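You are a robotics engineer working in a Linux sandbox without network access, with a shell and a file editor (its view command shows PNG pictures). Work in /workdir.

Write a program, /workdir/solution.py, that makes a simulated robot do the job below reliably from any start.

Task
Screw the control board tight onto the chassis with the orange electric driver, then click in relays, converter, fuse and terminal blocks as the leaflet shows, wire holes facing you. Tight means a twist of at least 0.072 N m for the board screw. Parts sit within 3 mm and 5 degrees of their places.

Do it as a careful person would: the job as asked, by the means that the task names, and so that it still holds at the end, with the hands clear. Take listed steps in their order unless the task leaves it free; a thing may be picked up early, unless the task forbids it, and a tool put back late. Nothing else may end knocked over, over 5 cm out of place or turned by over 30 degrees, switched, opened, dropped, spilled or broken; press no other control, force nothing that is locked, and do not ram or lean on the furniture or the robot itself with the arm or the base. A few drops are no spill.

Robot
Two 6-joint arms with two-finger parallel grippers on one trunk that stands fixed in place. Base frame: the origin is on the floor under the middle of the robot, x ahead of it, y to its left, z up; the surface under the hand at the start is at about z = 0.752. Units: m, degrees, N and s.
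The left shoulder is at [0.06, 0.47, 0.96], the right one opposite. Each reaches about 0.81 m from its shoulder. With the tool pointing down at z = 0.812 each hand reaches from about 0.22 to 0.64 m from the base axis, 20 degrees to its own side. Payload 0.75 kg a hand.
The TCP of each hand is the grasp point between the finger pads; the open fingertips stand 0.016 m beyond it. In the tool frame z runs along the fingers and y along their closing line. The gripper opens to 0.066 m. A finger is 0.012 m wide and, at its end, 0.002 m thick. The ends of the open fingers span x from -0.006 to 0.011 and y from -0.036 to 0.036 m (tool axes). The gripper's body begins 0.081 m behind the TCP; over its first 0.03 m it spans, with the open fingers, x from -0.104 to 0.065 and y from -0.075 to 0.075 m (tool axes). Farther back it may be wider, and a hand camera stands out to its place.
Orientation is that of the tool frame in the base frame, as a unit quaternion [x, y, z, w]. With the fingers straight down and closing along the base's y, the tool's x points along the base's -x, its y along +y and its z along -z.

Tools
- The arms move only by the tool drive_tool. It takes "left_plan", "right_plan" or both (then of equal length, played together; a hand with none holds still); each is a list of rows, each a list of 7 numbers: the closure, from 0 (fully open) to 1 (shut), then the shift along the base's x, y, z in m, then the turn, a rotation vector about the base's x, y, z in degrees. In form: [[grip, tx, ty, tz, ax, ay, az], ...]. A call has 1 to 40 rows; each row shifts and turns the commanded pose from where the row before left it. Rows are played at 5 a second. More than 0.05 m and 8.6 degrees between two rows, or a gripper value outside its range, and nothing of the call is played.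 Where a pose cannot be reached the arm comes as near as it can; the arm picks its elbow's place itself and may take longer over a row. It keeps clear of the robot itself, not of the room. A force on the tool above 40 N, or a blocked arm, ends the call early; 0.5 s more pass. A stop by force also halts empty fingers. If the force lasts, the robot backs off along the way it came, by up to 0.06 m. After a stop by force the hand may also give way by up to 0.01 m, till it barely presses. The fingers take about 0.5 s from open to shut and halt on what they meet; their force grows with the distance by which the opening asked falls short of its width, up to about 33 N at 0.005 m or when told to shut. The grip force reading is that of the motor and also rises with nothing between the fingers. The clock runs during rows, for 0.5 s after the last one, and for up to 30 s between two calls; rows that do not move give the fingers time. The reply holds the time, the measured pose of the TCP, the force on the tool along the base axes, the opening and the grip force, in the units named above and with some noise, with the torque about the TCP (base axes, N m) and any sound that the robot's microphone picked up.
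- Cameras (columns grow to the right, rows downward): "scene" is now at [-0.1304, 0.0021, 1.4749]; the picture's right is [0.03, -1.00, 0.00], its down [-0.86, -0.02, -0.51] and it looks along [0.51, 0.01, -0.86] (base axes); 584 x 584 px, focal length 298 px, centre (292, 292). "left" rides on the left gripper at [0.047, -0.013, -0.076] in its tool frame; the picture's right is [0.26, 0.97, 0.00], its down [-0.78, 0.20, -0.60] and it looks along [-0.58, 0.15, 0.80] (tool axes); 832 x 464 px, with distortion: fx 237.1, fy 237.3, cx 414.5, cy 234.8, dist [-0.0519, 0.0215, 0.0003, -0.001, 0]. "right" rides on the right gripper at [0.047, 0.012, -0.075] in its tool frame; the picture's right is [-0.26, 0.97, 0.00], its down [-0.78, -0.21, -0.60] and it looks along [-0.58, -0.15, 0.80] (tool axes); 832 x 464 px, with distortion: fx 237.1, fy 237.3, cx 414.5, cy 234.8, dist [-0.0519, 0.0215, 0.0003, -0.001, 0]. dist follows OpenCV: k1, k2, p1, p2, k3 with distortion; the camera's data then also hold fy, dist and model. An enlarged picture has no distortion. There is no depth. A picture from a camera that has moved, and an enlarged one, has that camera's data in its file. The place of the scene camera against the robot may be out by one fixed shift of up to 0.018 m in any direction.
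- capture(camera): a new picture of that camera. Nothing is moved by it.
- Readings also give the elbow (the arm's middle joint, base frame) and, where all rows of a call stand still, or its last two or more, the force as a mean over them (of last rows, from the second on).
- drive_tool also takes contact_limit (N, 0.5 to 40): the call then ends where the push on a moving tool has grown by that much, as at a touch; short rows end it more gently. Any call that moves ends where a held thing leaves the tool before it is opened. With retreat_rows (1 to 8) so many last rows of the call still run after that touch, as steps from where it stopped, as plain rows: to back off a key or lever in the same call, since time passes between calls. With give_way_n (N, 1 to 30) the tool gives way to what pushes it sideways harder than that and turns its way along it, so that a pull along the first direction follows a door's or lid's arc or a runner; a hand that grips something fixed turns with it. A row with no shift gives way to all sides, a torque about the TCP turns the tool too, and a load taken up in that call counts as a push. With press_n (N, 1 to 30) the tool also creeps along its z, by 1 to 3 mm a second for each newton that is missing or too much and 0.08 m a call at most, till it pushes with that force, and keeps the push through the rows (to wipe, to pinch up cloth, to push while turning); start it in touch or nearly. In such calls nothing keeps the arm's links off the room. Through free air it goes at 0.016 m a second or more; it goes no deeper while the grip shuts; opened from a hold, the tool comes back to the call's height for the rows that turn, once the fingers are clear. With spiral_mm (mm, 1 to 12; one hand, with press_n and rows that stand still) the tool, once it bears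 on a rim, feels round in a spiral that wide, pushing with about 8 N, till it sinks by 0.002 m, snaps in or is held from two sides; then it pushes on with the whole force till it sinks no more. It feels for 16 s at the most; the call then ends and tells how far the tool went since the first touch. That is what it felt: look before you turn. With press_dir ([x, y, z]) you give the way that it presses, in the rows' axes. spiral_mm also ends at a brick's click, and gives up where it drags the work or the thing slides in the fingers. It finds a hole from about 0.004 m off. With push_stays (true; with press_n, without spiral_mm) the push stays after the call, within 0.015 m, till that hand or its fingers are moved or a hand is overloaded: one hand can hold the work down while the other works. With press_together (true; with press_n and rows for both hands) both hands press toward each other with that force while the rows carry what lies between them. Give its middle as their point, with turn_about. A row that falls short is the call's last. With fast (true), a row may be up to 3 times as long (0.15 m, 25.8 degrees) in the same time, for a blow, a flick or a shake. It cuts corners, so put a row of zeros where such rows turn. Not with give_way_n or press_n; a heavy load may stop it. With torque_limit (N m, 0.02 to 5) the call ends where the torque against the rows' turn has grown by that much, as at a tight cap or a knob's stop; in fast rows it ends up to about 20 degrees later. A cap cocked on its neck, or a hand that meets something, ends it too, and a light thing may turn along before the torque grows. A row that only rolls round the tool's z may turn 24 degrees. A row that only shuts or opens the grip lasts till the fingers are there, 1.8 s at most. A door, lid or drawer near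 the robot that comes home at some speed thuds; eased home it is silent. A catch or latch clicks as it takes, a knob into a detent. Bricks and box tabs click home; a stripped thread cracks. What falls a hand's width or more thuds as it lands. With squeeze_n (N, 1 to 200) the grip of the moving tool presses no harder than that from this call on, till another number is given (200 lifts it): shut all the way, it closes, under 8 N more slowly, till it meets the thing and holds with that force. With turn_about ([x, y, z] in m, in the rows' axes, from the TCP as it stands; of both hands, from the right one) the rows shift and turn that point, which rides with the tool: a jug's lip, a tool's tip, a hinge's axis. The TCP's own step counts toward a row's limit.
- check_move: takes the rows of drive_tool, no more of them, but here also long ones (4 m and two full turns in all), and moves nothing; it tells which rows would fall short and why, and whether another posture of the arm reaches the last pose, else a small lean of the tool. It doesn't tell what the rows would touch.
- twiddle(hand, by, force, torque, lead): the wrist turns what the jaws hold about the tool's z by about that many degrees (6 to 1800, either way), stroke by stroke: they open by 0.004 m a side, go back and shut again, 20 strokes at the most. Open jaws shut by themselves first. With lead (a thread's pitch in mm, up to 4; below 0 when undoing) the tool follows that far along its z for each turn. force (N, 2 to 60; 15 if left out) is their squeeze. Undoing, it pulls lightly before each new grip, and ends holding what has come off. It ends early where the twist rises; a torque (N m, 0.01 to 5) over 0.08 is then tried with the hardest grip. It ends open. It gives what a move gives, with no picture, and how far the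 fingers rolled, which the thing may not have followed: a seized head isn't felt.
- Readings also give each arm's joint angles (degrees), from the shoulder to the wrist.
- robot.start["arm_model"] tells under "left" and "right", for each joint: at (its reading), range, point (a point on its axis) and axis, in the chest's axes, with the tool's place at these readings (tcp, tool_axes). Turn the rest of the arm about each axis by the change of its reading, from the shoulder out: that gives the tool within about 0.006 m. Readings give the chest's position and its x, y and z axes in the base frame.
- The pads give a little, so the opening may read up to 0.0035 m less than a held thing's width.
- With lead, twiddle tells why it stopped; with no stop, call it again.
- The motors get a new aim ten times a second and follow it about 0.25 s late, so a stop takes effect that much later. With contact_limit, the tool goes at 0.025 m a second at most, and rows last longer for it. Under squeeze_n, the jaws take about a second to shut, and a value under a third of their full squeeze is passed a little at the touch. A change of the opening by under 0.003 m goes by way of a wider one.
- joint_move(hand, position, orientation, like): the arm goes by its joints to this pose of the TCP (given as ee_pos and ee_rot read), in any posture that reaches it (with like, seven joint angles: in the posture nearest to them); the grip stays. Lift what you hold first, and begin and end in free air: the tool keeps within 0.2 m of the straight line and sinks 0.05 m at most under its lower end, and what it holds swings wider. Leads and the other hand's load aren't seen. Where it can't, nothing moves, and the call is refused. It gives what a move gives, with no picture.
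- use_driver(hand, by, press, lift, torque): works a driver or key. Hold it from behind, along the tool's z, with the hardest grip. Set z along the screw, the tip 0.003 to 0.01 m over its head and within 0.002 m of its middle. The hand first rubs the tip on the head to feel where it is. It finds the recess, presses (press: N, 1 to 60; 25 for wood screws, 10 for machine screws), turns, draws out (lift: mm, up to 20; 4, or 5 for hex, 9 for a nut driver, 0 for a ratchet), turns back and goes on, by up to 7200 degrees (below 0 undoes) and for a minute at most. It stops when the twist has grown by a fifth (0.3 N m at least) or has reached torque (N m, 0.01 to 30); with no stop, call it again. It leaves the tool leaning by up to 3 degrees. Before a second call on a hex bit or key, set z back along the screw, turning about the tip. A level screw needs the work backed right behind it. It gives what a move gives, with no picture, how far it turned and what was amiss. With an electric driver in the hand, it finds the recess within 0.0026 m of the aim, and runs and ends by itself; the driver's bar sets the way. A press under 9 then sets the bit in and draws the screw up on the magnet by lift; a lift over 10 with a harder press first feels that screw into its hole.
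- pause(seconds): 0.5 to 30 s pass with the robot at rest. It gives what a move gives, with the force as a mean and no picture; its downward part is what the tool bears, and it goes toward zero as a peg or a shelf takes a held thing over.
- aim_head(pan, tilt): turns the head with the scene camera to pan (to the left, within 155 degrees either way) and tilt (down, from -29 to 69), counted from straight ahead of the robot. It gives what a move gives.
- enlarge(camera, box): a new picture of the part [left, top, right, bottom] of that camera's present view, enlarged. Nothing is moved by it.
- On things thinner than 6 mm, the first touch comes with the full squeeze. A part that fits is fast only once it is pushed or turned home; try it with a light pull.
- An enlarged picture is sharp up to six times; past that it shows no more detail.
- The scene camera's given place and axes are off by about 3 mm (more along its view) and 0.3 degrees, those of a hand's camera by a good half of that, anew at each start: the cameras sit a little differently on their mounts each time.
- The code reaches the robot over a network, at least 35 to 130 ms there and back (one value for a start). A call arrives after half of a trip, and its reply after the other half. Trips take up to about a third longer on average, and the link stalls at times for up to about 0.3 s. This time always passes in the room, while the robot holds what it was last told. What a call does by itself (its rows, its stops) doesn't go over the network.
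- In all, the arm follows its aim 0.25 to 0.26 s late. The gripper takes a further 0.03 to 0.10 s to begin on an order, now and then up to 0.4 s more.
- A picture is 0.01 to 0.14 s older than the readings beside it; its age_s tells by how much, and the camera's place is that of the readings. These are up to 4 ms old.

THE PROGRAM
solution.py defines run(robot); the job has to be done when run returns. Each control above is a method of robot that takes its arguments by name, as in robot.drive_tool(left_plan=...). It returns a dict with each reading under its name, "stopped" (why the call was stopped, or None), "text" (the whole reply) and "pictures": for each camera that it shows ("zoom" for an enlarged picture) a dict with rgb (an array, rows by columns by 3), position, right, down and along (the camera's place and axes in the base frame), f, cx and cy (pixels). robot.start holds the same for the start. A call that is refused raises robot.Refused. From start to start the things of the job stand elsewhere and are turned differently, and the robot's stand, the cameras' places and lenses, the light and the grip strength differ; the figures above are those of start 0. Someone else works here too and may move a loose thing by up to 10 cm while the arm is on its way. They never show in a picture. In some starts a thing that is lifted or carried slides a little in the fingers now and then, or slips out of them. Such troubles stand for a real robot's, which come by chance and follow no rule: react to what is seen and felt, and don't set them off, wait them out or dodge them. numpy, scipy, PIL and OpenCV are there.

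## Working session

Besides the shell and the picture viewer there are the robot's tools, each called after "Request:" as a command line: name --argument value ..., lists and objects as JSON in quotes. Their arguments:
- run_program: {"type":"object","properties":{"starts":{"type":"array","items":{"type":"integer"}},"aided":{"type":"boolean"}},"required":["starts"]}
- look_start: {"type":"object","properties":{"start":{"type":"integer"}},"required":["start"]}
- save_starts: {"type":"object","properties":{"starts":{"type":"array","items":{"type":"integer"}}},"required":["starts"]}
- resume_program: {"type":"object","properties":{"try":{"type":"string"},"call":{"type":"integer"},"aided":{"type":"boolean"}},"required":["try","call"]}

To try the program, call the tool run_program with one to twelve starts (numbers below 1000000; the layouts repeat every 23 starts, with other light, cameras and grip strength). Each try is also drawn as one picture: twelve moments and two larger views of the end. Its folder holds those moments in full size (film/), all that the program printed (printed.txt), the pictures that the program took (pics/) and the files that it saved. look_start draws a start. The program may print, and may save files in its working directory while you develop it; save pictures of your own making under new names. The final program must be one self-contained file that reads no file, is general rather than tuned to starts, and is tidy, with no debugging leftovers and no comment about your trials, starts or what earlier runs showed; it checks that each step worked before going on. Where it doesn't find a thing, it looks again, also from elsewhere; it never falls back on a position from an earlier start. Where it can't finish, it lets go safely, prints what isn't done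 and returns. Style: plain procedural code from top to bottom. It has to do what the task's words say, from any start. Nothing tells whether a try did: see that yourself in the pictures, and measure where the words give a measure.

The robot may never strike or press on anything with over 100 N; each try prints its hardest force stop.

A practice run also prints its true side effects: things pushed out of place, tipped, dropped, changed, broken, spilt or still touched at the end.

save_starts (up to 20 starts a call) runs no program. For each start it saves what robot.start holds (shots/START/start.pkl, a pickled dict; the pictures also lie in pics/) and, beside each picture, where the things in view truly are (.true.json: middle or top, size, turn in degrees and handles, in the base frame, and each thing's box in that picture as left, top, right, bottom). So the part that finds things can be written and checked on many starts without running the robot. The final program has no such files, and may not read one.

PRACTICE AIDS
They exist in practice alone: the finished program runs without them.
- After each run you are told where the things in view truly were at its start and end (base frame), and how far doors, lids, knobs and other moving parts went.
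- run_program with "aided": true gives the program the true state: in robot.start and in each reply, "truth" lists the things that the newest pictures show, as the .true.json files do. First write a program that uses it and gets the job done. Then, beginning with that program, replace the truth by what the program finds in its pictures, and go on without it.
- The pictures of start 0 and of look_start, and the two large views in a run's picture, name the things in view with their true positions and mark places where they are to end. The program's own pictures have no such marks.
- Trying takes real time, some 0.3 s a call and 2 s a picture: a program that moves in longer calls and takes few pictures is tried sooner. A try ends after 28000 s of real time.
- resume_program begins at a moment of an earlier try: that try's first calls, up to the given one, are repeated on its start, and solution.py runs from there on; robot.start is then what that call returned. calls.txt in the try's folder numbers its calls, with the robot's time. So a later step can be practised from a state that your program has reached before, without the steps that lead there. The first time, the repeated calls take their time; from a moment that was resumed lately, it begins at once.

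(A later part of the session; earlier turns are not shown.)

```bash
cd /workdir && cat src/g_find.py
```

```text
# ------------------------------------------------------------------ finding things

def new_thing(kind, frame=None, model=None):
    return {"kind": kind, "frame": frame, "model": model or MODELS[kind], "seat": None, "home": None, "tight": False,
            "marks": np.zeros(2), "tried": []}


def things_of(job, kind):
    return [thing for thing in job["things"] if thing["kind"] == kind]


def middle_of(thing):
    return carry(thing["frame"], thing["model"]["middle"])


def bench_tiles(view):
    """Rows of boxes that cover the bench in the scene camera's view."""
    whole = len(view["free"])
    pixels = np.clip(project(view, [[0.2, 0.72, MAT], [0.2, -0.72, MAT], [0.95, 0, MAT + 0.28]]), 0, whole)
    side = round(whole * view["f"] / 1400)
    counts = np.minimum(np.ceil(np.ptp(pixels, axis=0) / side), whole // side).astype(int)
    left, top = np.clip((pixels.min(0) + pixels.max(0) - counts * side) // 2, 0, whole - counts * side).astype(int)
    return [[[x, y, x + side, y + side] for x in range(left, left + counts[0] * side, side)]
            for y in range(top, top + counts[1] * side, side)]


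def bench_picture(job):
    """The whole bench, put together from enlarged pictures that are evened out by a wide one."""
    wide = job["robot"].capture(camera="scene")["pictures"]["scene"]["rgb"]
    shots = [[job["robot"].enlarge(camera="scene", box=box)["pictures"]["zoom"] for box in row] for row in job["tiles"]]
    rgb = np.vstack([np.hstack([shot["rgb"] * np.float32(wide[y0:y1, x0:x1].mean((0, 1)) / shot["rgb"].mean((0, 1)))
                                for shot, (x0, y0, x1, y1) in zip(*row)]) for row in zip(shots, job["tiles"])])
    if job["gains"] is None:
        job["gains"] = mat_gains(rgb)
    return as_picture(dict(shots[0][0], rgb=rgb), job["scene"]["frame"], job["gains"])


def cut_out(picture, points, most):
    """The part of a picture round the points, reduced to so many pixels a side at most."""
    whole = np.array(picture["free"].shape[::-1])
    pixels = project(picture, points)
    low = np.clip(pixels.min(0) - 16, 0, whole - 32).astype(int)
    high = np.clip(pixels.max(0) + 16, low + 32, whole).astype(int)
    step = int((high - low).max() // most) + 1
    size = np.maximum((high - low) // step, 1)
    part = slice(low[1], low[1] + size[1] * step), slice(low[0], low[0] + size[0] * step)
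    return {"frame": picture["frame"], "f": picture["f"] / step, "centre": (picture["centre"] + 0.5 - low) / step - 0.5,
            **{key: cv2.resize(picture[key][part], size, interpolation=cv2.INTER_AREA) for key in ("rgb", "free")}}


def looks(tones, colour):
    """Where no other colour fits much better than this one."""
    best = np.min([colour_distance(tones, other) for other in COLOURS if other != "metal"], 0)
    return colour_distance(tones, colour) < np.minimum(1.3 * best + 0.05, 0.6)


def bench_grid(step, height):
    x, y = np.meshgrid(np.arange(0.2, 1.0, step), np.arange(-0.74, 0.74, step), indexing="ij")
    return np.stack([x, y, np.full_like(x, height)], -1)


def on_map(cells, points):
    """What a map of the bench, in cells of 4 mm, holds at these points."""
    return sample(cells, (np.asarray(points)[..., 1::-1] - [-0.74, 0.2]) / (4 * MM))


def unexplained(job, picture, but):
    """Where the picture shows none of the known things, but for trays and for changes on the chassis."""
    mask = picture["free"].copy()
    for thing in standing(job):
        if thing["kind"] in ("chassis", "board", "board rest", "screw plate"):
            paint(mask, picture, np.vstack([corners(box) for box in solids_of([thing])]), 0)
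    if "changed" in picture:
        mask |= picture["changed"] & picture["free"]
    for thing in standing(job, but):
        if thing["kind"] in ("driver", "holder", "leaflet", "screw", *PARTS):
            for box in solids_of([thing]):
                paint(mask, picture, around(corners(box), 2.5 * MM), 0)
    return mask


def patches(rgb, colour, size):
    """Where a picture has this colour. Bare metal of this size (pixels) is told by being brighter than what is round
    it or, seen from close by, paler."""
    if colour != "metal":
        return looks(tone(rgb), colour)
    backdrop = cv2.medianBlur(np.clip(rgb, 0, 255).astype(np.uint8), min(int(size * 0.7), 60) * 2 + 3)
    tint, tint_round = (norm(tone(each)[..., 1:]) for each in (rgb, backdrop))
    paler = (tint < 0.7 * tint_round - 0.04) & (size > 36)
    return ((rgb[..., 0] > 1.15 * backdrop[..., 0] + 9) | paler) & (tint < 0.28)


def likely_spots(job, picture, model, but=()):
    """Places on the bench where the picture has a patch of the model's colour and size, the clearest first."""
    cells = 12
    grid = bench_grid(model["size"] / cells, MAT + model["rests"][0][1] * MM)
    pixels = project(picture, grid)
    patch = patches(sample(picture["rgb"], pixels), model["colour"], cells)
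    patch = np.float32(patch & (sample(unexplained(job, picture, but), pixels) > 250)) * on_map(job["bench"], grid)
    near, far = (cv2.GaussianBlur(patch, (0, 0), cells * k, borderType=cv2.BORDER_CONSTANT) for k in (0.36, 1))
    response = near - far * model["small"]
    peaks = (response == cv2.dilate(response, np.ones((7, 7)))) & (response > 0.025)
    peaks &= grid[..., 0] < (0.85 if model["small"] else 1)
    return grid[peaks][np.argsort(-response[peaks])]


def resting_place(job, picture, spot, height):
    """Where the ray to the spot first comes to this height over the mat or something flat on it."""
    pixel, best = project(picture, spot), None
    for centre, half in solids_of(standing(job)):
        point = on_level(picture, pixel, centre[2, 3] + half[2] + height)
        flat = centre[2, 2] > 0.99 and half[:2].min() > 0.019
        if flat and np.all(np.abs(carry(inverse(centre), point))[:2] < half[:2] - 5 * MM):
            best = point if best is None or point[2] > best[2] else best
    return spot if best is None else best


def filling(picture, model, frame, blockers):
    """How much more of a small thing's outline is filled with its colour than of a band round it."""
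    pixel_size = carry(inverse(picture["frame"]), frame[:3, 3])[2] / picture["f"]
    if "patches" not in picture:
        picture["patches"] = patches(picture["rgb"], model["colour"], model["size"] / pixel_size)
    inside, band = np.zeros((2, *picture["free"].shape), np.uint8)
    for box in placed(model["solids"], frame):
        paint(inside, picture, corners(box), 1)
        paint(band, picture, corners((box[0], box[1] + 5 * MM)), 1)
    for box in placed(model["solids"], frame):
        paint(band, picture, corners((box[0], box[1] + 1.5 * MM)), 0)
    shares = []
    for mask in (inside, band):
        rows, columns = np.nonzero(mask & picture["free"])
        some = np.c_[columns, rows][::len(rows) // 300 + 1]
        eye = picture["frame"][:3, 3]
        some = some[~hidden(eye, eye + rays(picture, some) * (norm(frame[:3, 3] - eye) - model["size"]), blockers)]
        shares.append(picture["patches"][some[:, 1], some[:, 0]].sum() / max(len(some), 1))
    return shares[0] - 2 * shares[1]


def rough_frames(job, picture, model, spot, blockers):
    """The few ways of lying near the spot that suit the picture best."""
    size = model["size"]
    blur = max(1.2, round(size / 14 * picture["f"] / carry(inverse(picture["frame"]), spot)[2], 1))
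    steps = sorted(range(-6, 7), key=abs)
    offsets = np.array([pose((x * size / 14, y * size / 14, 0)) for x in steps for y in steps])
    starts = []
    for rotation, height, period in model["rests"]:
        level = on_level(picture, project(picture, spot), MAT + height * MM)
        middle = resting_place(job, picture, spot, height * MM) if model["small"] else level
        ranked = []
        for yaw in range(0, period, 12):
            frames = offsets @ upright(middle, wrap(yaw, period)) @ pose(rotation=rotation) @ pose(-model["middle"])
            scores = rank_frames(picture, model, frames, blur, blockers)
            ranked.append((scores.max(), frames[scores.argmax()]))
        starts += sorted(ranked, key=lambda entry: -entry[0])[:period // 90 + 2]
    least = max(0.1, 0.6 * max(score for score, _ in starts))
    return [fit([picture], model, frame, spread((size * 100, size * 100, 0.05), (0.3, 0.3, 10)),
                (round(2 * blur) + 1, 4, 3), blockers, carry(frame, model["middle"]))["frame"]
            for score, frame in starts if score > least]


def close_views(pictures, model, spot):
    return [cut_out(picture, around(spot, model["radius"] + model["size"] / 2), 260 if model["small"] else 900)
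            for picture in pictures]


def judge(views, model, frame, blockers):
    """Fit the model to the first view. Its merit tells how well all the views bear it out: about 1 or more if the
    thing is there."""
    small, raised_up = model["small"], model["colour"] in ("steel", "board", "orange") and not model["small"]
    sigma = spread(5, (1.5, 1.5, 8)) if raised_up else spread((2, 2, 0.05), (0.2, 0.2, 8))
    fits = []
    for view in views:
        start = fits[0]["frame"] if fits else frame
        found = fit([view], model, start, sigma, (6, 4, 3) if small and not fits else (10, 7, 5, 4, 3), blockers,
                    carry(start, model["middle"]))
        extra = filling(view, model, found["frame"], blockers) if small else 0.35
        extra += {"metal": 0.15, "tray": 0.12}.get(model["colour"], 0) + 0.12 * (small and lean_of(start) < 45)
        fits.append(dict(found, merit=found["hits"] / (found["shown"] + 6) + extra))
    weights = [min(each["shown"], 20) + 1 for each in fits]
    return dict(fits[0], merit=np.average([each["merit"] for each in fits], weights=weights))


def match_near(job, pictures, model, spot, blockers):
    """The best fit of the model near the spot in the first picture, however it lies; the others are witnesses."""
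    rough = cut_out(pictures[0], around(spot, model["radius"] + model["size"] / 2), 110 if model["small"] else 260)
    views = close_views(pictures, model, spot)
    fits = [judge(views, model, frame, blockers) for frame in rough_frames(job, rough, model, spot, blockers)]
    return max(fits, key=lambda found: found["merit"], default={"merit": 0})


def read_marks(job, picture, thing):
    """Tell a part's top by its print or screws, and a terminal block's front by its wire holes; turn its frame to
    suit. thing["marks"] sums up how clearly the front and the top have been seen."""
    (centre, half), = solids_of([thing])
    eye, blockers = picture["frame"][:3, 3], blockers_for(job, [thing])
    grid = np.stack(np.meshgrid(*[np.linspace(-0.7, 0.7, 15)] * 2), -1).reshape(-1, 2)
    for i, (axis, marked) in enumerate(((0, -1), (2, 1))):
        side = np.sign((eye - centre[:3, 3]) @ centre[:3, axis])
        points = carry(centre, np.insert(grid, axis, side, 1) * half)
        facing = unit(eye - points.mean(0)) @ centre[:3, axis] * side
        pixels = project(picture, points)
        shown = (sample(picture["free"], pixels) > 250) & ~hidden(eye, points, blockers)
        if facing > 0.25 and shown.mean() > 0.7:
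            shades = tone(sample(picture["rgb"], pixels[shown]))[:, 0]
            plane = np.c_[grid[shown], np.ones(shown.sum())]
            busy = np.ptp(np.percentile(shades - plane @ np.linalg.lstsq(plane, shades, rcond=None)[0], [4, 96]))
            note("marks", thing["kind"], axis, side, facing, busy)  # DEV
            thing["marks"][i] += side * marked * np.clip((busy - 0.3) / 0.15, -1, 1) * min(2 * facing, 1)
    for mark, axis in zip(thing["marks"], (Z, X)):
        if mark < 0:
            thing["frame"] = nudged(thing["frame"], np.r_[0 * Z, thing["frame"][:3, :3] @ axis * np.pi], centre[:3, 3])
    thing["marks"] = np.abs(thing["marks"])


def find_kind(job, picture, kind, most):
    """The frames of up to so many things of this kind that the picture shows and that aren't known yet."""
    model, blockers, fits, chosen = MODELS[kind], blockers_for(job), [], []
    misses = [point for other, point in job["misses"] if other == kind]
    known = [point for point in misses if (norm(misses - point) < 0.012).sum() > 1]
    known += [middle_of(thing) for thing in standing(job) if thing["model"].get("colour") == model["colour"]]
    for spot in likely_spots(job, picture, model)[:18 if model["small"] else 5]:
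        fits.append(match_near(job, [picture], model, spot, blockers))
        note("  try", kind, spot, fits[-1].get("hits"), fits[-1].get("share"), fits[-1]["merit"])  # DEV
        chosen, taken = [], list(known)
        for found in sorted((found for found in fits if found["merit"] > 0.85), key=lambda found: -found["merit"]):
            middle = carry(found["frame"], model["middle"])
            alone = all(norm(middle - point) > 0.55 * model["size"] for point in taken)
            if len(chosen) < most and alone and on_map(job["bench"], middle):
                chosen.append(found)
                taken.append(middle)
        if len(chosen) == most and chosen[-1]["merit"] > 1.2:
            break
    for found in chosen:  # DEV
        note("found", kind, carry(found["frame"], model["middle"]) * 1000, yaw_of(found["frame"]), lean_of(found["frame"]), found["hits"], found["share"], found["merit"])  # DEV
    return [found["frame"] for found in chosen]


def find_missing(job, picture, kinds=MODELS):
    """Look in the picture for each thing whose place isn't known."""
    for kind in kinds:
        missing = [thing for thing in things_of(job, kind) if thing["frame"] is None]
        for thing, frame in zip(missing, find_kind(job, picture, kind, len(missing)) if missing else ()):
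            thing["frame"], thing["marks"] = frame, np.zeros(2)
            holder, rest = things_of(job, "holder")[0], things_of(job, "board rest")[0]
            if kind in PARTS:
                read_marks(job, picture, thing)
            elif kind == "chassis":
                level_scene(job, picture, thing)
            elif kind == "board" and thing["home"] is None and rest["frame"] is None:
                rest["frame"] = upright([*frame[:2, 3], MAT], yaw_of(frame))
            elif kind == "driver" and holder["frame"] is not None and (inverse(holder["frame"]) @ frame)[1, 3] < 0:
                holder["frame"] = holder["frame"] @ upright(0 * Z, 180 * (thing["home"] is None))


def level_scene(job, picture, chassis):
    """The chassis lies level on the mat: that tells how the scene camera truly sits."""
    level = upright([*chassis["frame"][:2, 3], MAT + 12 * MM], wrap(yaw_of(chassis["frame"]), 180))
    seen = chassis["frame"] @ upright(0 * Z, 180 * round((yaw_of(level) - yaw_of(chassis["frame"])) / 180))
    picture["frame"] = job["scene"]["frame"] = level @ inverse(seen) @ picture["frame"]
    chassis["frame"] = level


def map_mat(job, picture):
    """Note where the mat is bare and how far it reaches, in cells of 4 mm."""
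    tones = tone(sample(picture["rgb"], project(picture, bench_grid(4 * MM, MAT))))
    job["bare"] = np.uint8(colour_distance(tones, "mat") < 0.17)
    labels = cv2.connectedComponents(cv2.morphologyEx(job["bare"], cv2.MORPH_OPEN, np.ones((3, 3))))[1]
    mat = cv2.morphologyEx(np.uint8(labels == np.bincount(labels[labels > 0]).argmax()), cv2.MORPH_OPEN, np.ones((13, 13)))
    job["bench"] = cv2.fillConvexPoly(np.zeros_like(mat), cv2.convexHull(cv2.findNonZero(mat)), 1)


def take_stock(job, picture):
    """Check in a picture of the whole bench that the loose things are still in their places, and find the rest."""
    map_mat(job, picture)
    doubtful = []
    for thing in standing(job):
        if thing["kind"] not in ("bench", "chassis") and not thing["seat"]:
            model = thing["model"]
            found = judge(close_views([picture], model, middle_of(thing)), model, thing["frame"], blockers_for(job, [thing]))
            note("stock", thing["kind"], found["hits"], found["shown"], found["merit"])  # DEV
            if found["merit"] < 0.85 and found["shown"] > (12 if model["small"] else 60):
                doubtful.append((thing, thing["frame"]))
    for thing, _ in doubtful:
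        thing["frame"] = None
    find_missing(job, picture)
    for thing, frame in doubtful:
        if thing["frame"] is None and thing["kind"] not in HANDLED:
            thing["frame"] = frame


def survey(job):
    for arm in job["arms"]:
        if not arm["load"]:
            park(job, arm)
    picture = bench_picture(job)
    for arm in job["arms"]:
        mask_arm(picture, arm)
    take_stock(job, picture)
    sketch_all(job, picture)  # DEV


def loose_things(job, kind):
    return [thing for thing in standing(job) if thing["kind"] == kind and not thing["seat"]]


def hunt(job, kind):
    """Look for a loose thing of this kind: from the head, then all over the bench with the hands' cameras."""
    survey(job)
    for arm in job["arms"][::-1 if kind in ("screw", "driver") or "terminal" in kind else 1]:
        for x, y in ((0.4, 0.08), (0.58, 0.08), (0.76, 0.1), (0.76, 0.35), (0.55, 0.33), (0.34, 0.3), (0.38, 0.56),
                     (0.65, 0.58)):
            point = np.array([x, y * arm["side"], MAT])
            q = None if loose_things(job, kind) else viewpoint(job, arm, point, 0.3, (65, 50, 40))
            if q is not None:
                travel(job, arm, q)
                find_missing(job, hand_picture(job, arm, around(point, 0.16)), [kind])
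    if not loose_things(job, kind):
        job["misses"] = []
        raise Trouble("no " + kind + " is to be seen")
```

```bash
cd /workdir && cat src/h_plan.py
```

```text
# ------------------------------------------------------------------ choosing grips

PAD = mm(3.4, 0, 11)        # where the pads bear on a thing, in the tool frame
OUT_OF_REACH = 100.0


def grip_frame(point, spin, pitch):
    return pose(point, turn(Z, spin) @ turn(Y, 180 - pitch)) @ pose(-PAD)


def lowest_point(model, frame):
    return min(corners(box)[:, 2].min() for box in placed(model["solids"], frame))


def from_above(hand):
    """Whether the fingers point down well enough, and close about level."""
    return hand[2, 2] < -0.48 and abs(hand[2, 1]) < 0.2


def ground_under(job, thing):
    """The height of what a thing lies on."""
    point = middle_of(thing)
    return max([MAT] + [centre[2, 3] + half[2] for centre, half in solids_of(standing(job, [thing]))
                        if centre[2, 3] + half[2] < point[2] + 3 * MM
                        and np.all(np.abs(carry(inverse(centre), point))[:2] < half[:2])])


def grips_for(kind, frame, ground=MAT):
    """The ways to hold a thing that lies at frame: the tool frame in the thing's frame, and the width held."""
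    spins, pitches = range(0, 360, 90), np.arange(-180, 180, 7.5)
    if kind == "driver":
        grips = [(grip_frame(mm(0, 0, height), spin, pitch), 0.042)
                 for height in (135, 165, 195) for spin in spins for pitch in (45, 55, 65, 75, 85, 95)]
        return [grip for grip in grips if lean_of(frame) < 20 or from_above(frame @ grip[0])]
    if kind == "board":
        point, widths, pitches = mm(-2, 0, 19), (34.4, 27), np.arange(-57, 58, 3)
    elif kind == "screw":
        point, widths, spins = mm(0, 0, 17.3), (9, 9), range(0, 360, 30)
    else:
        _, size, socket = PARTS[kind]
        point, widths = mm(0, 0, max(socket + 6.5, size[2] - 12)), (size[1], size[0])
    tips, grips = finger_outline(0, [0]).reshape(-1, 3), []
    for spin in spins:
        for pitch in pitches:
            grip = grip_frame(point if abs(pitch) < 70 or kind == "screw" else MODELS[kind]["middle"], spin, pitch)
            if from_above(frame @ grip):
                rise = max(ground + 1.2 * MM - carry(frame @ grip, tips)[:, 2].min(), 0)
                grips.append((shifted(grip, frame[2, :3] * rise), widths[spin % 180 == 90] * MM))
    return grips


def skew_grips(kind):
    """Grips near the top of a small thing from any side, for one that is hard to reach: the fingers turn it as they
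    close, or hold it askew."""
    size = (9, 9, 24.6) if kind == "screw" else PARTS[kind][1]
    grips = []
    for spin in range(0, 360, 10):
        width = 9 if kind == "screw" else np.abs(turn(Z, spin)[:2, 1]) @ size[:2]
        grips += [(grip_frame(mm(0, 0, size[2] - 4), spin, pitch), width * MM) for pitch in (0, 15, *range(27, 61, 3))]
    return grips


def skew_of(kind, grip):
    """By how many degrees a grip misses being square to a part's faces."""
    return np.degrees(np.arccos(min(np.abs(grip[:3, 1]).max(), 1))) if kind in PARTS else 0


def opening_for(width, wide=True):
    """How far the fingers open to take a thing of that width, or to leave it in a narrow place."""
    return min(width + (0.024 if width > 0.041 else 0.012 if wide else 0.005), 0.066)


def backed_off(kind, hand, share=1.0):
    """Where the hand waits before it grips, and after it has let go."""
    return shifted(hand, share * (-0.07 * hand[:3, 2] if kind == "driver" else 0.055 * unit(Z - hand[:3, 2])))


def strain(q):
    """How poorly an arm works in a posture: stretched out, folded up, the wrist straight or wound up."""
    beyond = np.maximum([(q[1] - 64) / 4, (60 - q[2]) / 22, (q[2] - 140) / 15, (30 - abs(q[4])) / 10], 0)
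    return beyond @ beyond + (q[3] / 110) ** 4 + (q[5] / 160) ** 4


def room_for(job, thing, extra=()):
    """What effort() needs to know, and its memory."""
    return {"kind": thing["kind"], "obstacles": packed(solids_of(standing(job, [thing])) + list(extra)), "known": {}}


def effort(room, arm, hand, opening):
    """How hard it is for the arm to work with its hand at this frame."""
    key = arm["name"], opening, (hand.round(4) + 0.0).tobytes()
    if key not in room["known"]:
        room["known"][key] = OUT_OF_REACH
        postures = [joints_for(arm, hand, spare=1)]
        for frame in (backed_off(room["kind"], hand), shifted(hand, Z * (0.08 if room["kind"] == "driver" else 0.04))):
            postures.append(None if postures[-1] is None else joints_for(arm, frame, postures[0], 0.3))
        if postures[-1] is not None and np.ptp(postures, axis=0).max() < 50:
            shape = hand_shape(arm, opening)
            free = min(clearance(arm, q, shape, room["obstacles"]) - spare for q, spare in zip(postures, mm(0, 6)))
            if free > 0.5 * MM:
                room["known"][key] = strain(postures[0]) + max(1.5 - free / (4 * MM), 0) ** 2 + 1 + hand[2, 2]
    return room["known"][key]


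def best_seat(room, arm, grip, width, seats):
    """The effort of the easiest of these frames for a thing held by this grip, and that frame."""
    efforts = [effort(room, arm, seat @ grip, opening_for(width, False)) for seat in seats]
    return min(efforts), seats[np.argmin(efforts)]


def ways_to_take(job, thing, extra=()):
    """Each arm and grip that can take the thing as it lies, the easiest first."""
    kind, frame, small, ways = thing["kind"], thing["frame"], thing["model"]["small"], []
    room = room_for(job, thing, [*extra, *([] if small else solids_of([thing]))])
    square = grips_for(kind, frame, ground_under(job, thing))
    for grips, drawback in ((square, 0), (skew_grips(kind) if small and lean_of(frame) < 25 else [], 2)):
        for grip, width in [] if any(way["cost"] < 3 for way in ways) else grips:
            for arm in job["arms"]:
                cost = effort(room, arm, frame @ grip, opening_for(width))
                if cost < OUT_OF_REACH:
                    failures = sum(norm(twist_between(frame @ grip, tried)[3:]) < 0.45 for tried in thing["tried"])
                    ways.append({"cost": cost + drawback + skew_of(kind, grip) / 15 + failures, "thing": thing,
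                                 "arm": arm, "grip": grip, "width": width, "stop": None})
    return sorted(ways, key=lambda way: way["cost"])


def cheapest(ways, onward, limit=OUT_OF_REACH):
    """The way for which its own cost and onward(way) are least together, or None; ways are sorted by cost."""
    best = None
    for way in ways:
        if way["cost"] >= limit:
            break
        cost = way["cost"] + onward(way)
        if cost < limit:
            best, limit = dict(way, cost=cost), cost
    return best


def free_spots(job):
    """A few bare places on the mat that both hands reach as well as may be."""
    grid = bench_grid(4 * MM, MAT)
    free = cv2.distanceTransform(job["bare"] * job["bench"], cv2.DIST_L2, 5) * 4 * MM
    for thing in standing(job):
        if thing["kind"] in HANDLED and thing["model"]["small"]:
            free = np.minimum(free, norm((grid - middle_of(thing))[..., :2]) - thing["model"]["radius"])
    far = np.max([norm((grid - arm["shoulder"])[..., :2]) for arm in job["arms"]], 0)
    drawback, spots = np.where(free > 0.03, far - 3 * np.minimum(free, 0.05), np.inf), []
    while len(spots) < 7 and drawback.min() < np.inf:
        spots.append(grid.reshape(-1, 3)[drawback.argmin()])
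        drawback[norm(grid - spots[-1]) < 0.07] = np.inf
    return spots


def stops_for(job, thing):
    """Frames on the bare mat at which a small thing can be put down for a while: one list for each side that it can
    lie on, upright first."""
    if thing["kind"] == "screw":
        sides = [np.eye(3)] + [thing["frame"][:3, :3]] * int(lean_of(thing["frame"]) > 45)
    else:
        sides = [np.eye(3), *(turn(axis, 90) for axis in (X, -X, Y, -Y)), turn(X, 180)]
    stops, spots = [], free_spots(job)
    for side in sides:
        lying = pose(rotation=side) @ pose(-thing["model"]["middle"])
        lying = shifted(lying, -Z * lowest_point(thing["model"], lying))
        stops.append([upright(spot, yaw) @ lying for spot in spots for yaw in range(0, 360, 30)])
    return stops


def plan_with_stop(job, room, ways, seats):
    """The best way to put a thing down so that a new grip, or the other hand, takes it nearer to its seat."""
    thing, best = ways[0]["thing"], None
    for stops in filter(None, stops_for(job, thing)):
        finishes = [{"cost": best_seat(room, arm, grip, width, seats)[0], "arm": arm, "grip": grip, "width": width}
                    for grip, width in grips_for(thing["kind"], stops[0]) for arm in job["arms"]]
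        finishes.sort(key=lambda way: way["cost"])
        able = [way for way in ways if from_above(stops[0] @ way["grip"])]
        for stop in stops if able else ():
            def there(way):
                return effort(room, way["arm"], stop @ way["grip"], opening_for(way["width"]))

            finish = cheapest(finishes, there, best["cost"] if best else 20)
            onward = finish["cost"] if finish else 26 + lean_of(stop) / 15 - 2 * norm(twist_between(thing["frame"], stop))
            way = cheapest(able, there, (best["cost"] if best else OUT_OF_REACH) - onward)
            best = dict(way, cost=way["cost"] + onward, stop=stop) if way else best
        if best and best["cost"] < 20:
            break
    return best


def plan_fetch(job, choices, seats):
    """The best of the ways, which come as one list for each thing, to get a thing to one of the seats; it may have
    to be put down on the way. A skew grip is planned no further than the taking."""
    plans, choices = [], sorted(filter(None, choices), key=lambda ways: ways[0]["cost"])
    for ways in choices:
        room = room_for(job, ways[0]["thing"])
        square = [way for way in ways if skew_of(room["kind"], way["grip"]) < 6]
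        plans.append(cheapest(square, lambda way: best_seat(room, way["arm"], way["grip"], way["width"], seats)[0]))
        plans += [dict(way, cost=way["cost"] + 6) for way in ways[:1]
                  if skew_of(room["kind"], way["grip"]) >= 6 and not way["arm"]["load"]]
    if choices and not any(plan and plan["cost"] < 7 for plan in plans):
        ways = [way for way in choices[0] if skew_of(room["kind"], way["grip"]) < 6 or way["arm"]["load"]]
        plans.append(plan_with_stop(job, room_for(job, choices[0][0]["thing"]), ways, seats) if ways else None)
    best = min(filter(None, plans), key=lambda plan: plan["cost"] + 3 * (plan["stop"] is not None), default=None)
    if best is None:
        raise Trouble("no hand can bring it to its place")
    note("plan", best["thing"]["kind"], middle_of(best["thing"]), best["arm"]["name"], "cost", best["cost"], "pitch", 180 - lean_of(best["thing"]["frame"] @ best["grip"]), "width", best["width"], "skew", skew_of(best["thing"]["kind"], best["grip"]), "stop", None if best["stop"] is None else (best["stop"][:3, 3], lean_of(best["stop"])))  # DEV
    return best
```

```bash
cd /workdir && cat src/i_hand.py
```

```text
# ------------------------------------------------------------------ taking and putting

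def look_closely(job, arm, thing):
    """Find a thing anew from the hand's camera; returns the picture."""
    model, spot, blockers = thing["model"], middle_of(thing), blockers_for(job, [thing])
    room = around(spot, model["radius"] + 0.015)
    pictures = [hand_picture(job, arm, room), scene_picture(job, room)]
    start = search(pictures[:1], model, thing["frame"], spread((3, 3, 1), (0.5, 0.5, 3)), blockers, spot)
    best = judge(close_views(pictures, model, spot), model, start["frame"], blockers)
    note("close", thing["kind"], best["hits"], best["shown"], best["merit"], twist_between(thing["frame"], best["frame"], spot) / spread(1, 1))  # DEV
    if model["small"] and best["merit"] < 1.3:
        spots = [other for other in likely_spots(job, pictures[0], model, [thing]) if norm(other - spot) < 0.035]
        for other in [spot] + spots[:2]:
            found = match_near(job, pictures, model, other, blockers)
            note("  other", found["merit"], found["merit"] and twist_between(thing["frame"], found["frame"], spot) / spread(1, 1))  # DEV
            if found["merit"] > best["merit"] + 0.12:
                best, thing["marks"] = found, np.zeros(2)
    for picture in pictures: sketch(job, picture, model, best["frame"], blockers)  # DEV
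    if best["merit"] < 0.8:
        job["misses"].append((thing["kind"], spot))
        thing["frame"] = None
        raise Trouble("the " + thing["kind"] + " isn't where it was seen")
    thing["frame"] = best["frame"]
    for picture in pictures if thing["kind"] in PARTS else ():
        read_marks(job, picture, thing)
    return pictures[0]


def find_front(job, thing):
    """Look at a terminal block's long sides till it is clear which one has the wire holes."""
    middle, blockers = middle_of(thing), blockers_for(job, [thing])
    for arm in sorted(job["arms"], key=lambda arm: norm(arm["shoulder"] - middle)):
        for front in (thing["frame"][:3, 0], -thing["frame"][:3, 0]):
            def suits(q):
                eye = (hand_frame(arm, q) @ arm["mount"])[:3, 3]
                return unit(eye - middle) @ front > 0.45 and sees(arm, q, around(middle + front * 0.007, 0.006), blockers)

            q = viewpoint(job, arm, middle, 0.18, (40, 52, 30), sorted(range(-135, 136, 15), key=abs), suits)
            if q is not None and thing["marks"][0] < 0.6:
                travel(job, arm, q)
                look_closely(job, arm, thing)
    if thing["marks"][0] < 0.3:
        raise Trouble("the wire holes of the " + thing["kind"] + " aren't to be seen")


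def close_on(job, arm, thing, grip, width):
    """Shut the fingers on the thing and check that they hold it."""
    set_opening(job, arm, 0)
    hold = inverse(hand_frame(arm)) @ thing["frame"]
    note("opening", arm["opening"] * 1000, width * 1000, twist_between(inverse(grip), hold, PAD) / spread(1, 1))  # DEV
    least = 0.008 if skew_of(thing["kind"], grip) > 6 else width - 0.006
    if not least < arm["opening"] < width + 0.002:
        set_opening(job, arm, opening_for(max(width, arm["opening"])))
        glide(job, arm, backed_off(thing["kind"], hand_frame(arm)), learn=False)
        raise Trouble("the fingers didn't close on the " + thing["kind"] + " as they should")
    arm["hold"] = nudged(inverse(grip), twist_between(inverse(grip), hold, PAD) * [1, 0, 1, 0, 1, 0], PAD)
    arm["load"], arm["width"] = thing, min(width, arm["opening"] + 0.002)


def take(job, plan):
    """Go to the thing, look at it, grip and lift it. Returns False, with an empty hand, if it lies otherwise than
    the plan has it."""
    thing, arm, grip, kind = plan["thing"], plan["arm"], plan["grip"], plan["thing"]["kind"]
    planned = thing["frame"] @ grip
    near = joints_for(arm, planned)
    travel(job, arm, joints_for(arm, backed_off(kind, planned), near), opening_for(plan["width"]))
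    make_room(job, arm, near)
    sight(job, arm)
    picture = look_closely(job, arm, thing)
    change = twist_between(planned, thing["frame"] @ grip)
    if norm(change[:3]) > 0.012 or norm(change[3:]) > np.radians(12):
        return False
    thing["tried"].append(planned)
    glide(job, arm, backed_off(kind, thing["frame"] @ grip, 0.4))
    model, point, blockers = thing["model"], carry(thing["frame"] @ grip, PAD), blockers_for(job, [thing])
    pictures = [picture, hand_picture(job, arm, around(middle_of(thing), model["radius"] + 0.005))]
    found = fit(pictures, model, thing["frame"], spread(2, (1, 1, 2)), (10, 7, 5, 3), blockers, point)
    last = fit(pictures[1:], model, found["frame"], spread(0.3, 0.3), (4, 3), blockers, point)
    note("near", found["hits"], found["share"], last["share"], twist_between(thing["frame"], found["frame"], point) / spread(1, 1))  # DEV
    sketch(job, pictures[1], model, last["frame"], blockers)  # DEV
    if last["share"] < 0.2 and last["shown"] > 15:
        return False
    thing["frame"] = last["frame"]
    if thing["home"] is None:
        thing["home"] = thing["frame"]
    if point[2] - lowest_point(model, thing["frame"]) < 0.009:
        settle(job, arm, shifted(thing["frame"] @ grip, Z * 0.004), 1.3 * MM)
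        push(job, arm, thing["frame"] @ grip, 0.3)
    else:
        settle(job, arm, thing["frame"] @ grip, 1.3 * MM)
    close_on(job, arm, thing, grip, plan["width"])
    glide(job, arm, shifted(thing["frame"] @ grip, Z * (0.08 if kind == "driver" else 0.035)), learn=False)
    if skew_of(kind, grip) >= 6:
        measure_load(job, arm)
    return True


def make_room(job, arm, q):
    """Send the other arm away if it is close to this posture."""
    other = other_arm(job, arm)
    if not other["load"] and clearance(arm, q, present_shape(arm), packed(arm_solids(other))) < 0.02:
        park(job, other)


def load_frame(arm):
    return hand_frame(arm) @ arm["hold"]


def hand_for(arm, frame, above=0.0):
    """The hand's frame that has its load at this frame, or so much above it."""
    return shifted(frame, Z * above) @ inverse(arm["hold"])


def load_views(job, arm, watcher, point, reach):
    """Pictures of this part of the load from the head, the other hand and its own, all in the hand's frame."""
    point = carry(load_frame(arm), point)
    room = around(point, reach)
    pictures = [scene_picture(job, room)] + ([hand_picture(job, watcher, room, 1100)] if watcher else [])
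    pictures = [pin_down(job, picture, point) for picture in pictures + [hand_picture(job, arm, room)]]
    to_hand = inverse(hand_frame(arm))
    views = [dict(picture, frame=to_hand @ picture["frame"]) for picture in pictures]
    return views, placed(blockers_for(job, [arm["load"]]), to_hand)


def measure_load(job, arm, watcher=None):
    """See how the load truly sits in the hand; returns its frame."""
    thing, model, hold = arm["load"], arm["load"]["model"], arm["hold"]
    views, blockers = load_views(job, arm, watcher, model["middle"], model["radius"] + 0.008)
    swing = min(0.02 / model["radius"], 1) ** 0.5
    found = search(views, model, hold, spread((1.2, 0.8, 1.2), np.array([2, 3, 2]) * swing), blockers, PAD)
    if found["share"] < 0.7:
        others = [search(views, model, hold, spread((4, 0.8, 4), (1, 14 * swing, 1)), blockers, PAD, 6)]
        others += [search(views, model, hold @ upright(0 * Z, yaw), spread(2, 4), blockers, PAD)
                   for yaw in (-50, -32, -15, 15, 32, 50) if thing["kind"] in PARTS]
        other = max(others, key=lambda each: each["hits"])
        found = other if other["hits"] > 1.2 * found["hits"] + 3 else found
    note("load", found["hits"], found["share"], twist_between(arm["hold"], found["frame"], PAD) / spread(1, 1), "tip", (found["frame"] - arm["hold"])[:3, 3] * 1000)  # DEV
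    for view in views: sketch(job, view, model, found["frame"], blockers)  # DEV
    if found["hits"] > 10 and found["share"] > 0.3:
        arm["hold"] = found["frame"]
    return load_frame(arm)


def measure_tip(job, arm, watcher):
    """Make sure of where the driver's tip is, from close by."""
    model, hold = arm["load"]["model"], arm["hold"]
    views, blockers = load_views(job, arm, watcher, Z * 0.015, 0.03)
    found = fit(views[:-1], model, hold, spread(1, 0.2), (12, 8, 6, 4, 3), blockers)
    note("tip", found["hits"], found["share"], (found["frame"] - arm["hold"])[:3, 3] * 1000)  # DEV
    for view in views: sketch(job, view, model, found["frame"], blockers)  # DEV
    if found["share"] > 0.5:
        arm["hold"] = found["frame"]


def watch(job, arm, hand, point):
    """Bring the other hand's camera to bear on the point at which this one will work; returns that arm or None."""
    other, kind = other_arm(job, arm), arm["load"]["kind"]
    postures = [joints_for(arm, frame, arm["q"]) for frame in (hand, backed_off(kind, hand))]
    busy = [box for q in postures if q is not None for box in arm_solids(arm, q)]
    blockers = blockers_for(job, [arm["load"]]) + placed(gripper_solids(arm), hand)
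    shape, points = hand_shape(other, 0.066), around(point + Z * 0.008, 0.006)

    def suits(q):
        return clearance(other, q, shape, packed(busy)) > 0.025 and sees(other, q, points, blockers)

    eye = (hand_frame(other) @ other["mount"])[:3, 3]
    if norm(eye - point) > 0.27 or unit(eye - point)[2] > 0.7 or other["opening"] < 0.06 or not suits(other["q"]):
        q = viewpoint(job, other, point, 0.2, (30, 40, 22, 52), suits=suits)
        if q is None:
            park(job, other)
            return None
        travel(job, other, q)
        sight(job, other)
    return other


def seat_for_load(room, arm, seats):
    """The effort of the easiest of these frames for the load as it sits in the hand, and that frame."""
    for spare in mm(4, 9):
        cost, seat = best_seat(room, arm, inverse(arm["hold"]), arm["width"], [shifted(s, Z * spare) for s in seats])
        if cost < OUT_OF_REACH:
            break
    return cost, shifted(seat, -Z * spare)


def bring_over(job, arm, seats, depth=0.0, watched=True):
    """Carry the load to just over the easiest of the seats, which lie so deep under their mouth, and measure it there.
    Returns that seat and the arm that looks on."""
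    thing = arm["load"]
    room, grip = room_for(job, thing), inverse(arm["hold"])
    cost, seat = seat_for_load(room, arm, seats)
    if cost >= OUT_OF_REACH:
        postures = [(joints_for(arm, seat @ grip), seat) for seat in seats]
        _, seat = min([(q, seat) for q, seat in postures if q is not None
                       and clearance(arm, q, hand_shape(arm, arm["opening"]), room["obstacles"]) > -3 * MM],
                      key=lambda entry: strain(entry[0]), default=(None, None))
    q = None if seat is None else joints_for(arm, hand_for(arm, seat, depth + 0.022), joints_for(arm, seat @ grip))
    if q is None:
        raise Trouble("the " + thing["kind"] + " doesn't sit well in the hand")
    travel(job, arm, q)
    watcher = watch(job, arm, seat @ grip, seat[:3, 3] + Z * depth) if watched else None
    if not thing["model"]["small"]:
        sight(job, arm)
        measure_load(job, arm, watcher)
    glide(job, arm, hand_for(arm, seat, depth + 0.008))
    sight(job, arm)
    before = load_frame(arm)
    if norm(twist_between(before, measure_load(job, arm, watcher)) / spread(3, 5)) > 1:
        glide(job, arm, hand_for(arm, seat, depth + 0.008))
        measure_load(job, arm, watcher)
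    return seat, watcher


def feel_in(job, arm, watcher, mouth, slack):
    """Dab the load at a hole, each time where that most likely is, till it sinks in."""
    steps = np.arange(-3, 3.01, 0.2) * MM
    offsets = np.array([(x, y, 0) for x in steps for y in steps])
    apart = norm(offsets[:, None] - offsets)
    chance = (1 + (norm(offsets) / MM) ** 2) ** -2.0
    for dab in range(18):
        target = shifted(mouth, offsets[(np.exp(-apart ** 2 / (slack ** 2 + 0.5 * MM ** 2)) @ chance).argmax()])
        if dab % 3 == 2:
            glide(job, arm, hand_for(arm, target, 0.007))
            measure_load(job, arm, watcher)
        settle(job, arm, hand_for(arm, target, 0.003), 1.5 * MM)
        push(job, arm, hand_for(arm, target, -1.5 * MM), 1.2)
        tip = (load_frame(arm) - mouth)[:3, 3]
        note("dab", dab, (target - mouth)[:2, 3] * 1000, tip * 1000)  # DEV
        if tip[2] < -1.0 * MM:
            push(job, arm, hand_for(arm, shifted(mouth, tip * [0.5, 0.5, 0]), -4 * MM), 1.5)
            note("deeper", (load_frame(arm) - mouth)[:3, 3] * 1000)  # DEV
            if (load_frame(arm) - mouth)[2, 3] < -2.3 * MM:
                return
        chance *= 1 - 0.8 * np.exp(-(norm((offsets - tip)[:, :2]) / slack) ** 2)
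    raise Trouble("the " + arm["load"]["kind"] + " doesn't go in")


def let_go(job, arm, wide=True):
    """Open the fingers and draw the hand back; returns what it held."""
    thing, hand = arm["load"], hand_frame(arm)
    thing["frame"], arm["load"] = load_frame(arm), None
    set_opening(job, arm, opening_for(arm["width"], wide))
    ways_out = [backed_off(thing["kind"], hand), shifted(hand, -0.05 * hand[:3, 2]), backed_off(thing["kind"], hand, 0.5)]
    reachable = [frame for frame in ways_out if line_joints(arm, arm["q"], frame)]
    glide(job, arm, (reachable + ways_out)[0], 0.07, learn=False)
    return thing


def put_down(job, arm, frames):
    seat, _ = bring_over(job, arm, frames, watched=False)
    make_room(job, arm, arm["q"])
    push(job, arm, hand_for(arm, seat, -MM), 0.8, 2)
    let_go(job, arm)["tried"] = []


def way_in_hand(arm):
    return {"cost": 0, "thing": arm["load"], "arm": arm, "grip": inverse(arm["hold"]), "width": arm["width"], "stop": None}


def fetch(job, kind, seats):
    """Get a loose thing of this kind into a hand that can bring it to one of the seats; returns that arm."""
    for _ in range(7):
        if not loose_things(job, kind):
            hunt(job, kind)
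        things = loose_things(job, kind)
        if "terminal" in kind and things[0]["marks"][0] < 0.6:
            find_front(job, things[0])
        plan = plan_fetch(job, [ways_to_take(job, thing) for thing in things], seats)
        if take(job, plan):
            if skew_of(kind, plan["grip"]) >= 6:
                plan = plan_fetch(job, [[way_in_hand(plan["arm"])]], seats)
            if plan["stop"] is None:
                return plan["arm"]
            put_down(job, plan["arm"], [plan["stop"]])
    raise Trouble("the " + kind + " doesn't come into a hand the right way")
```

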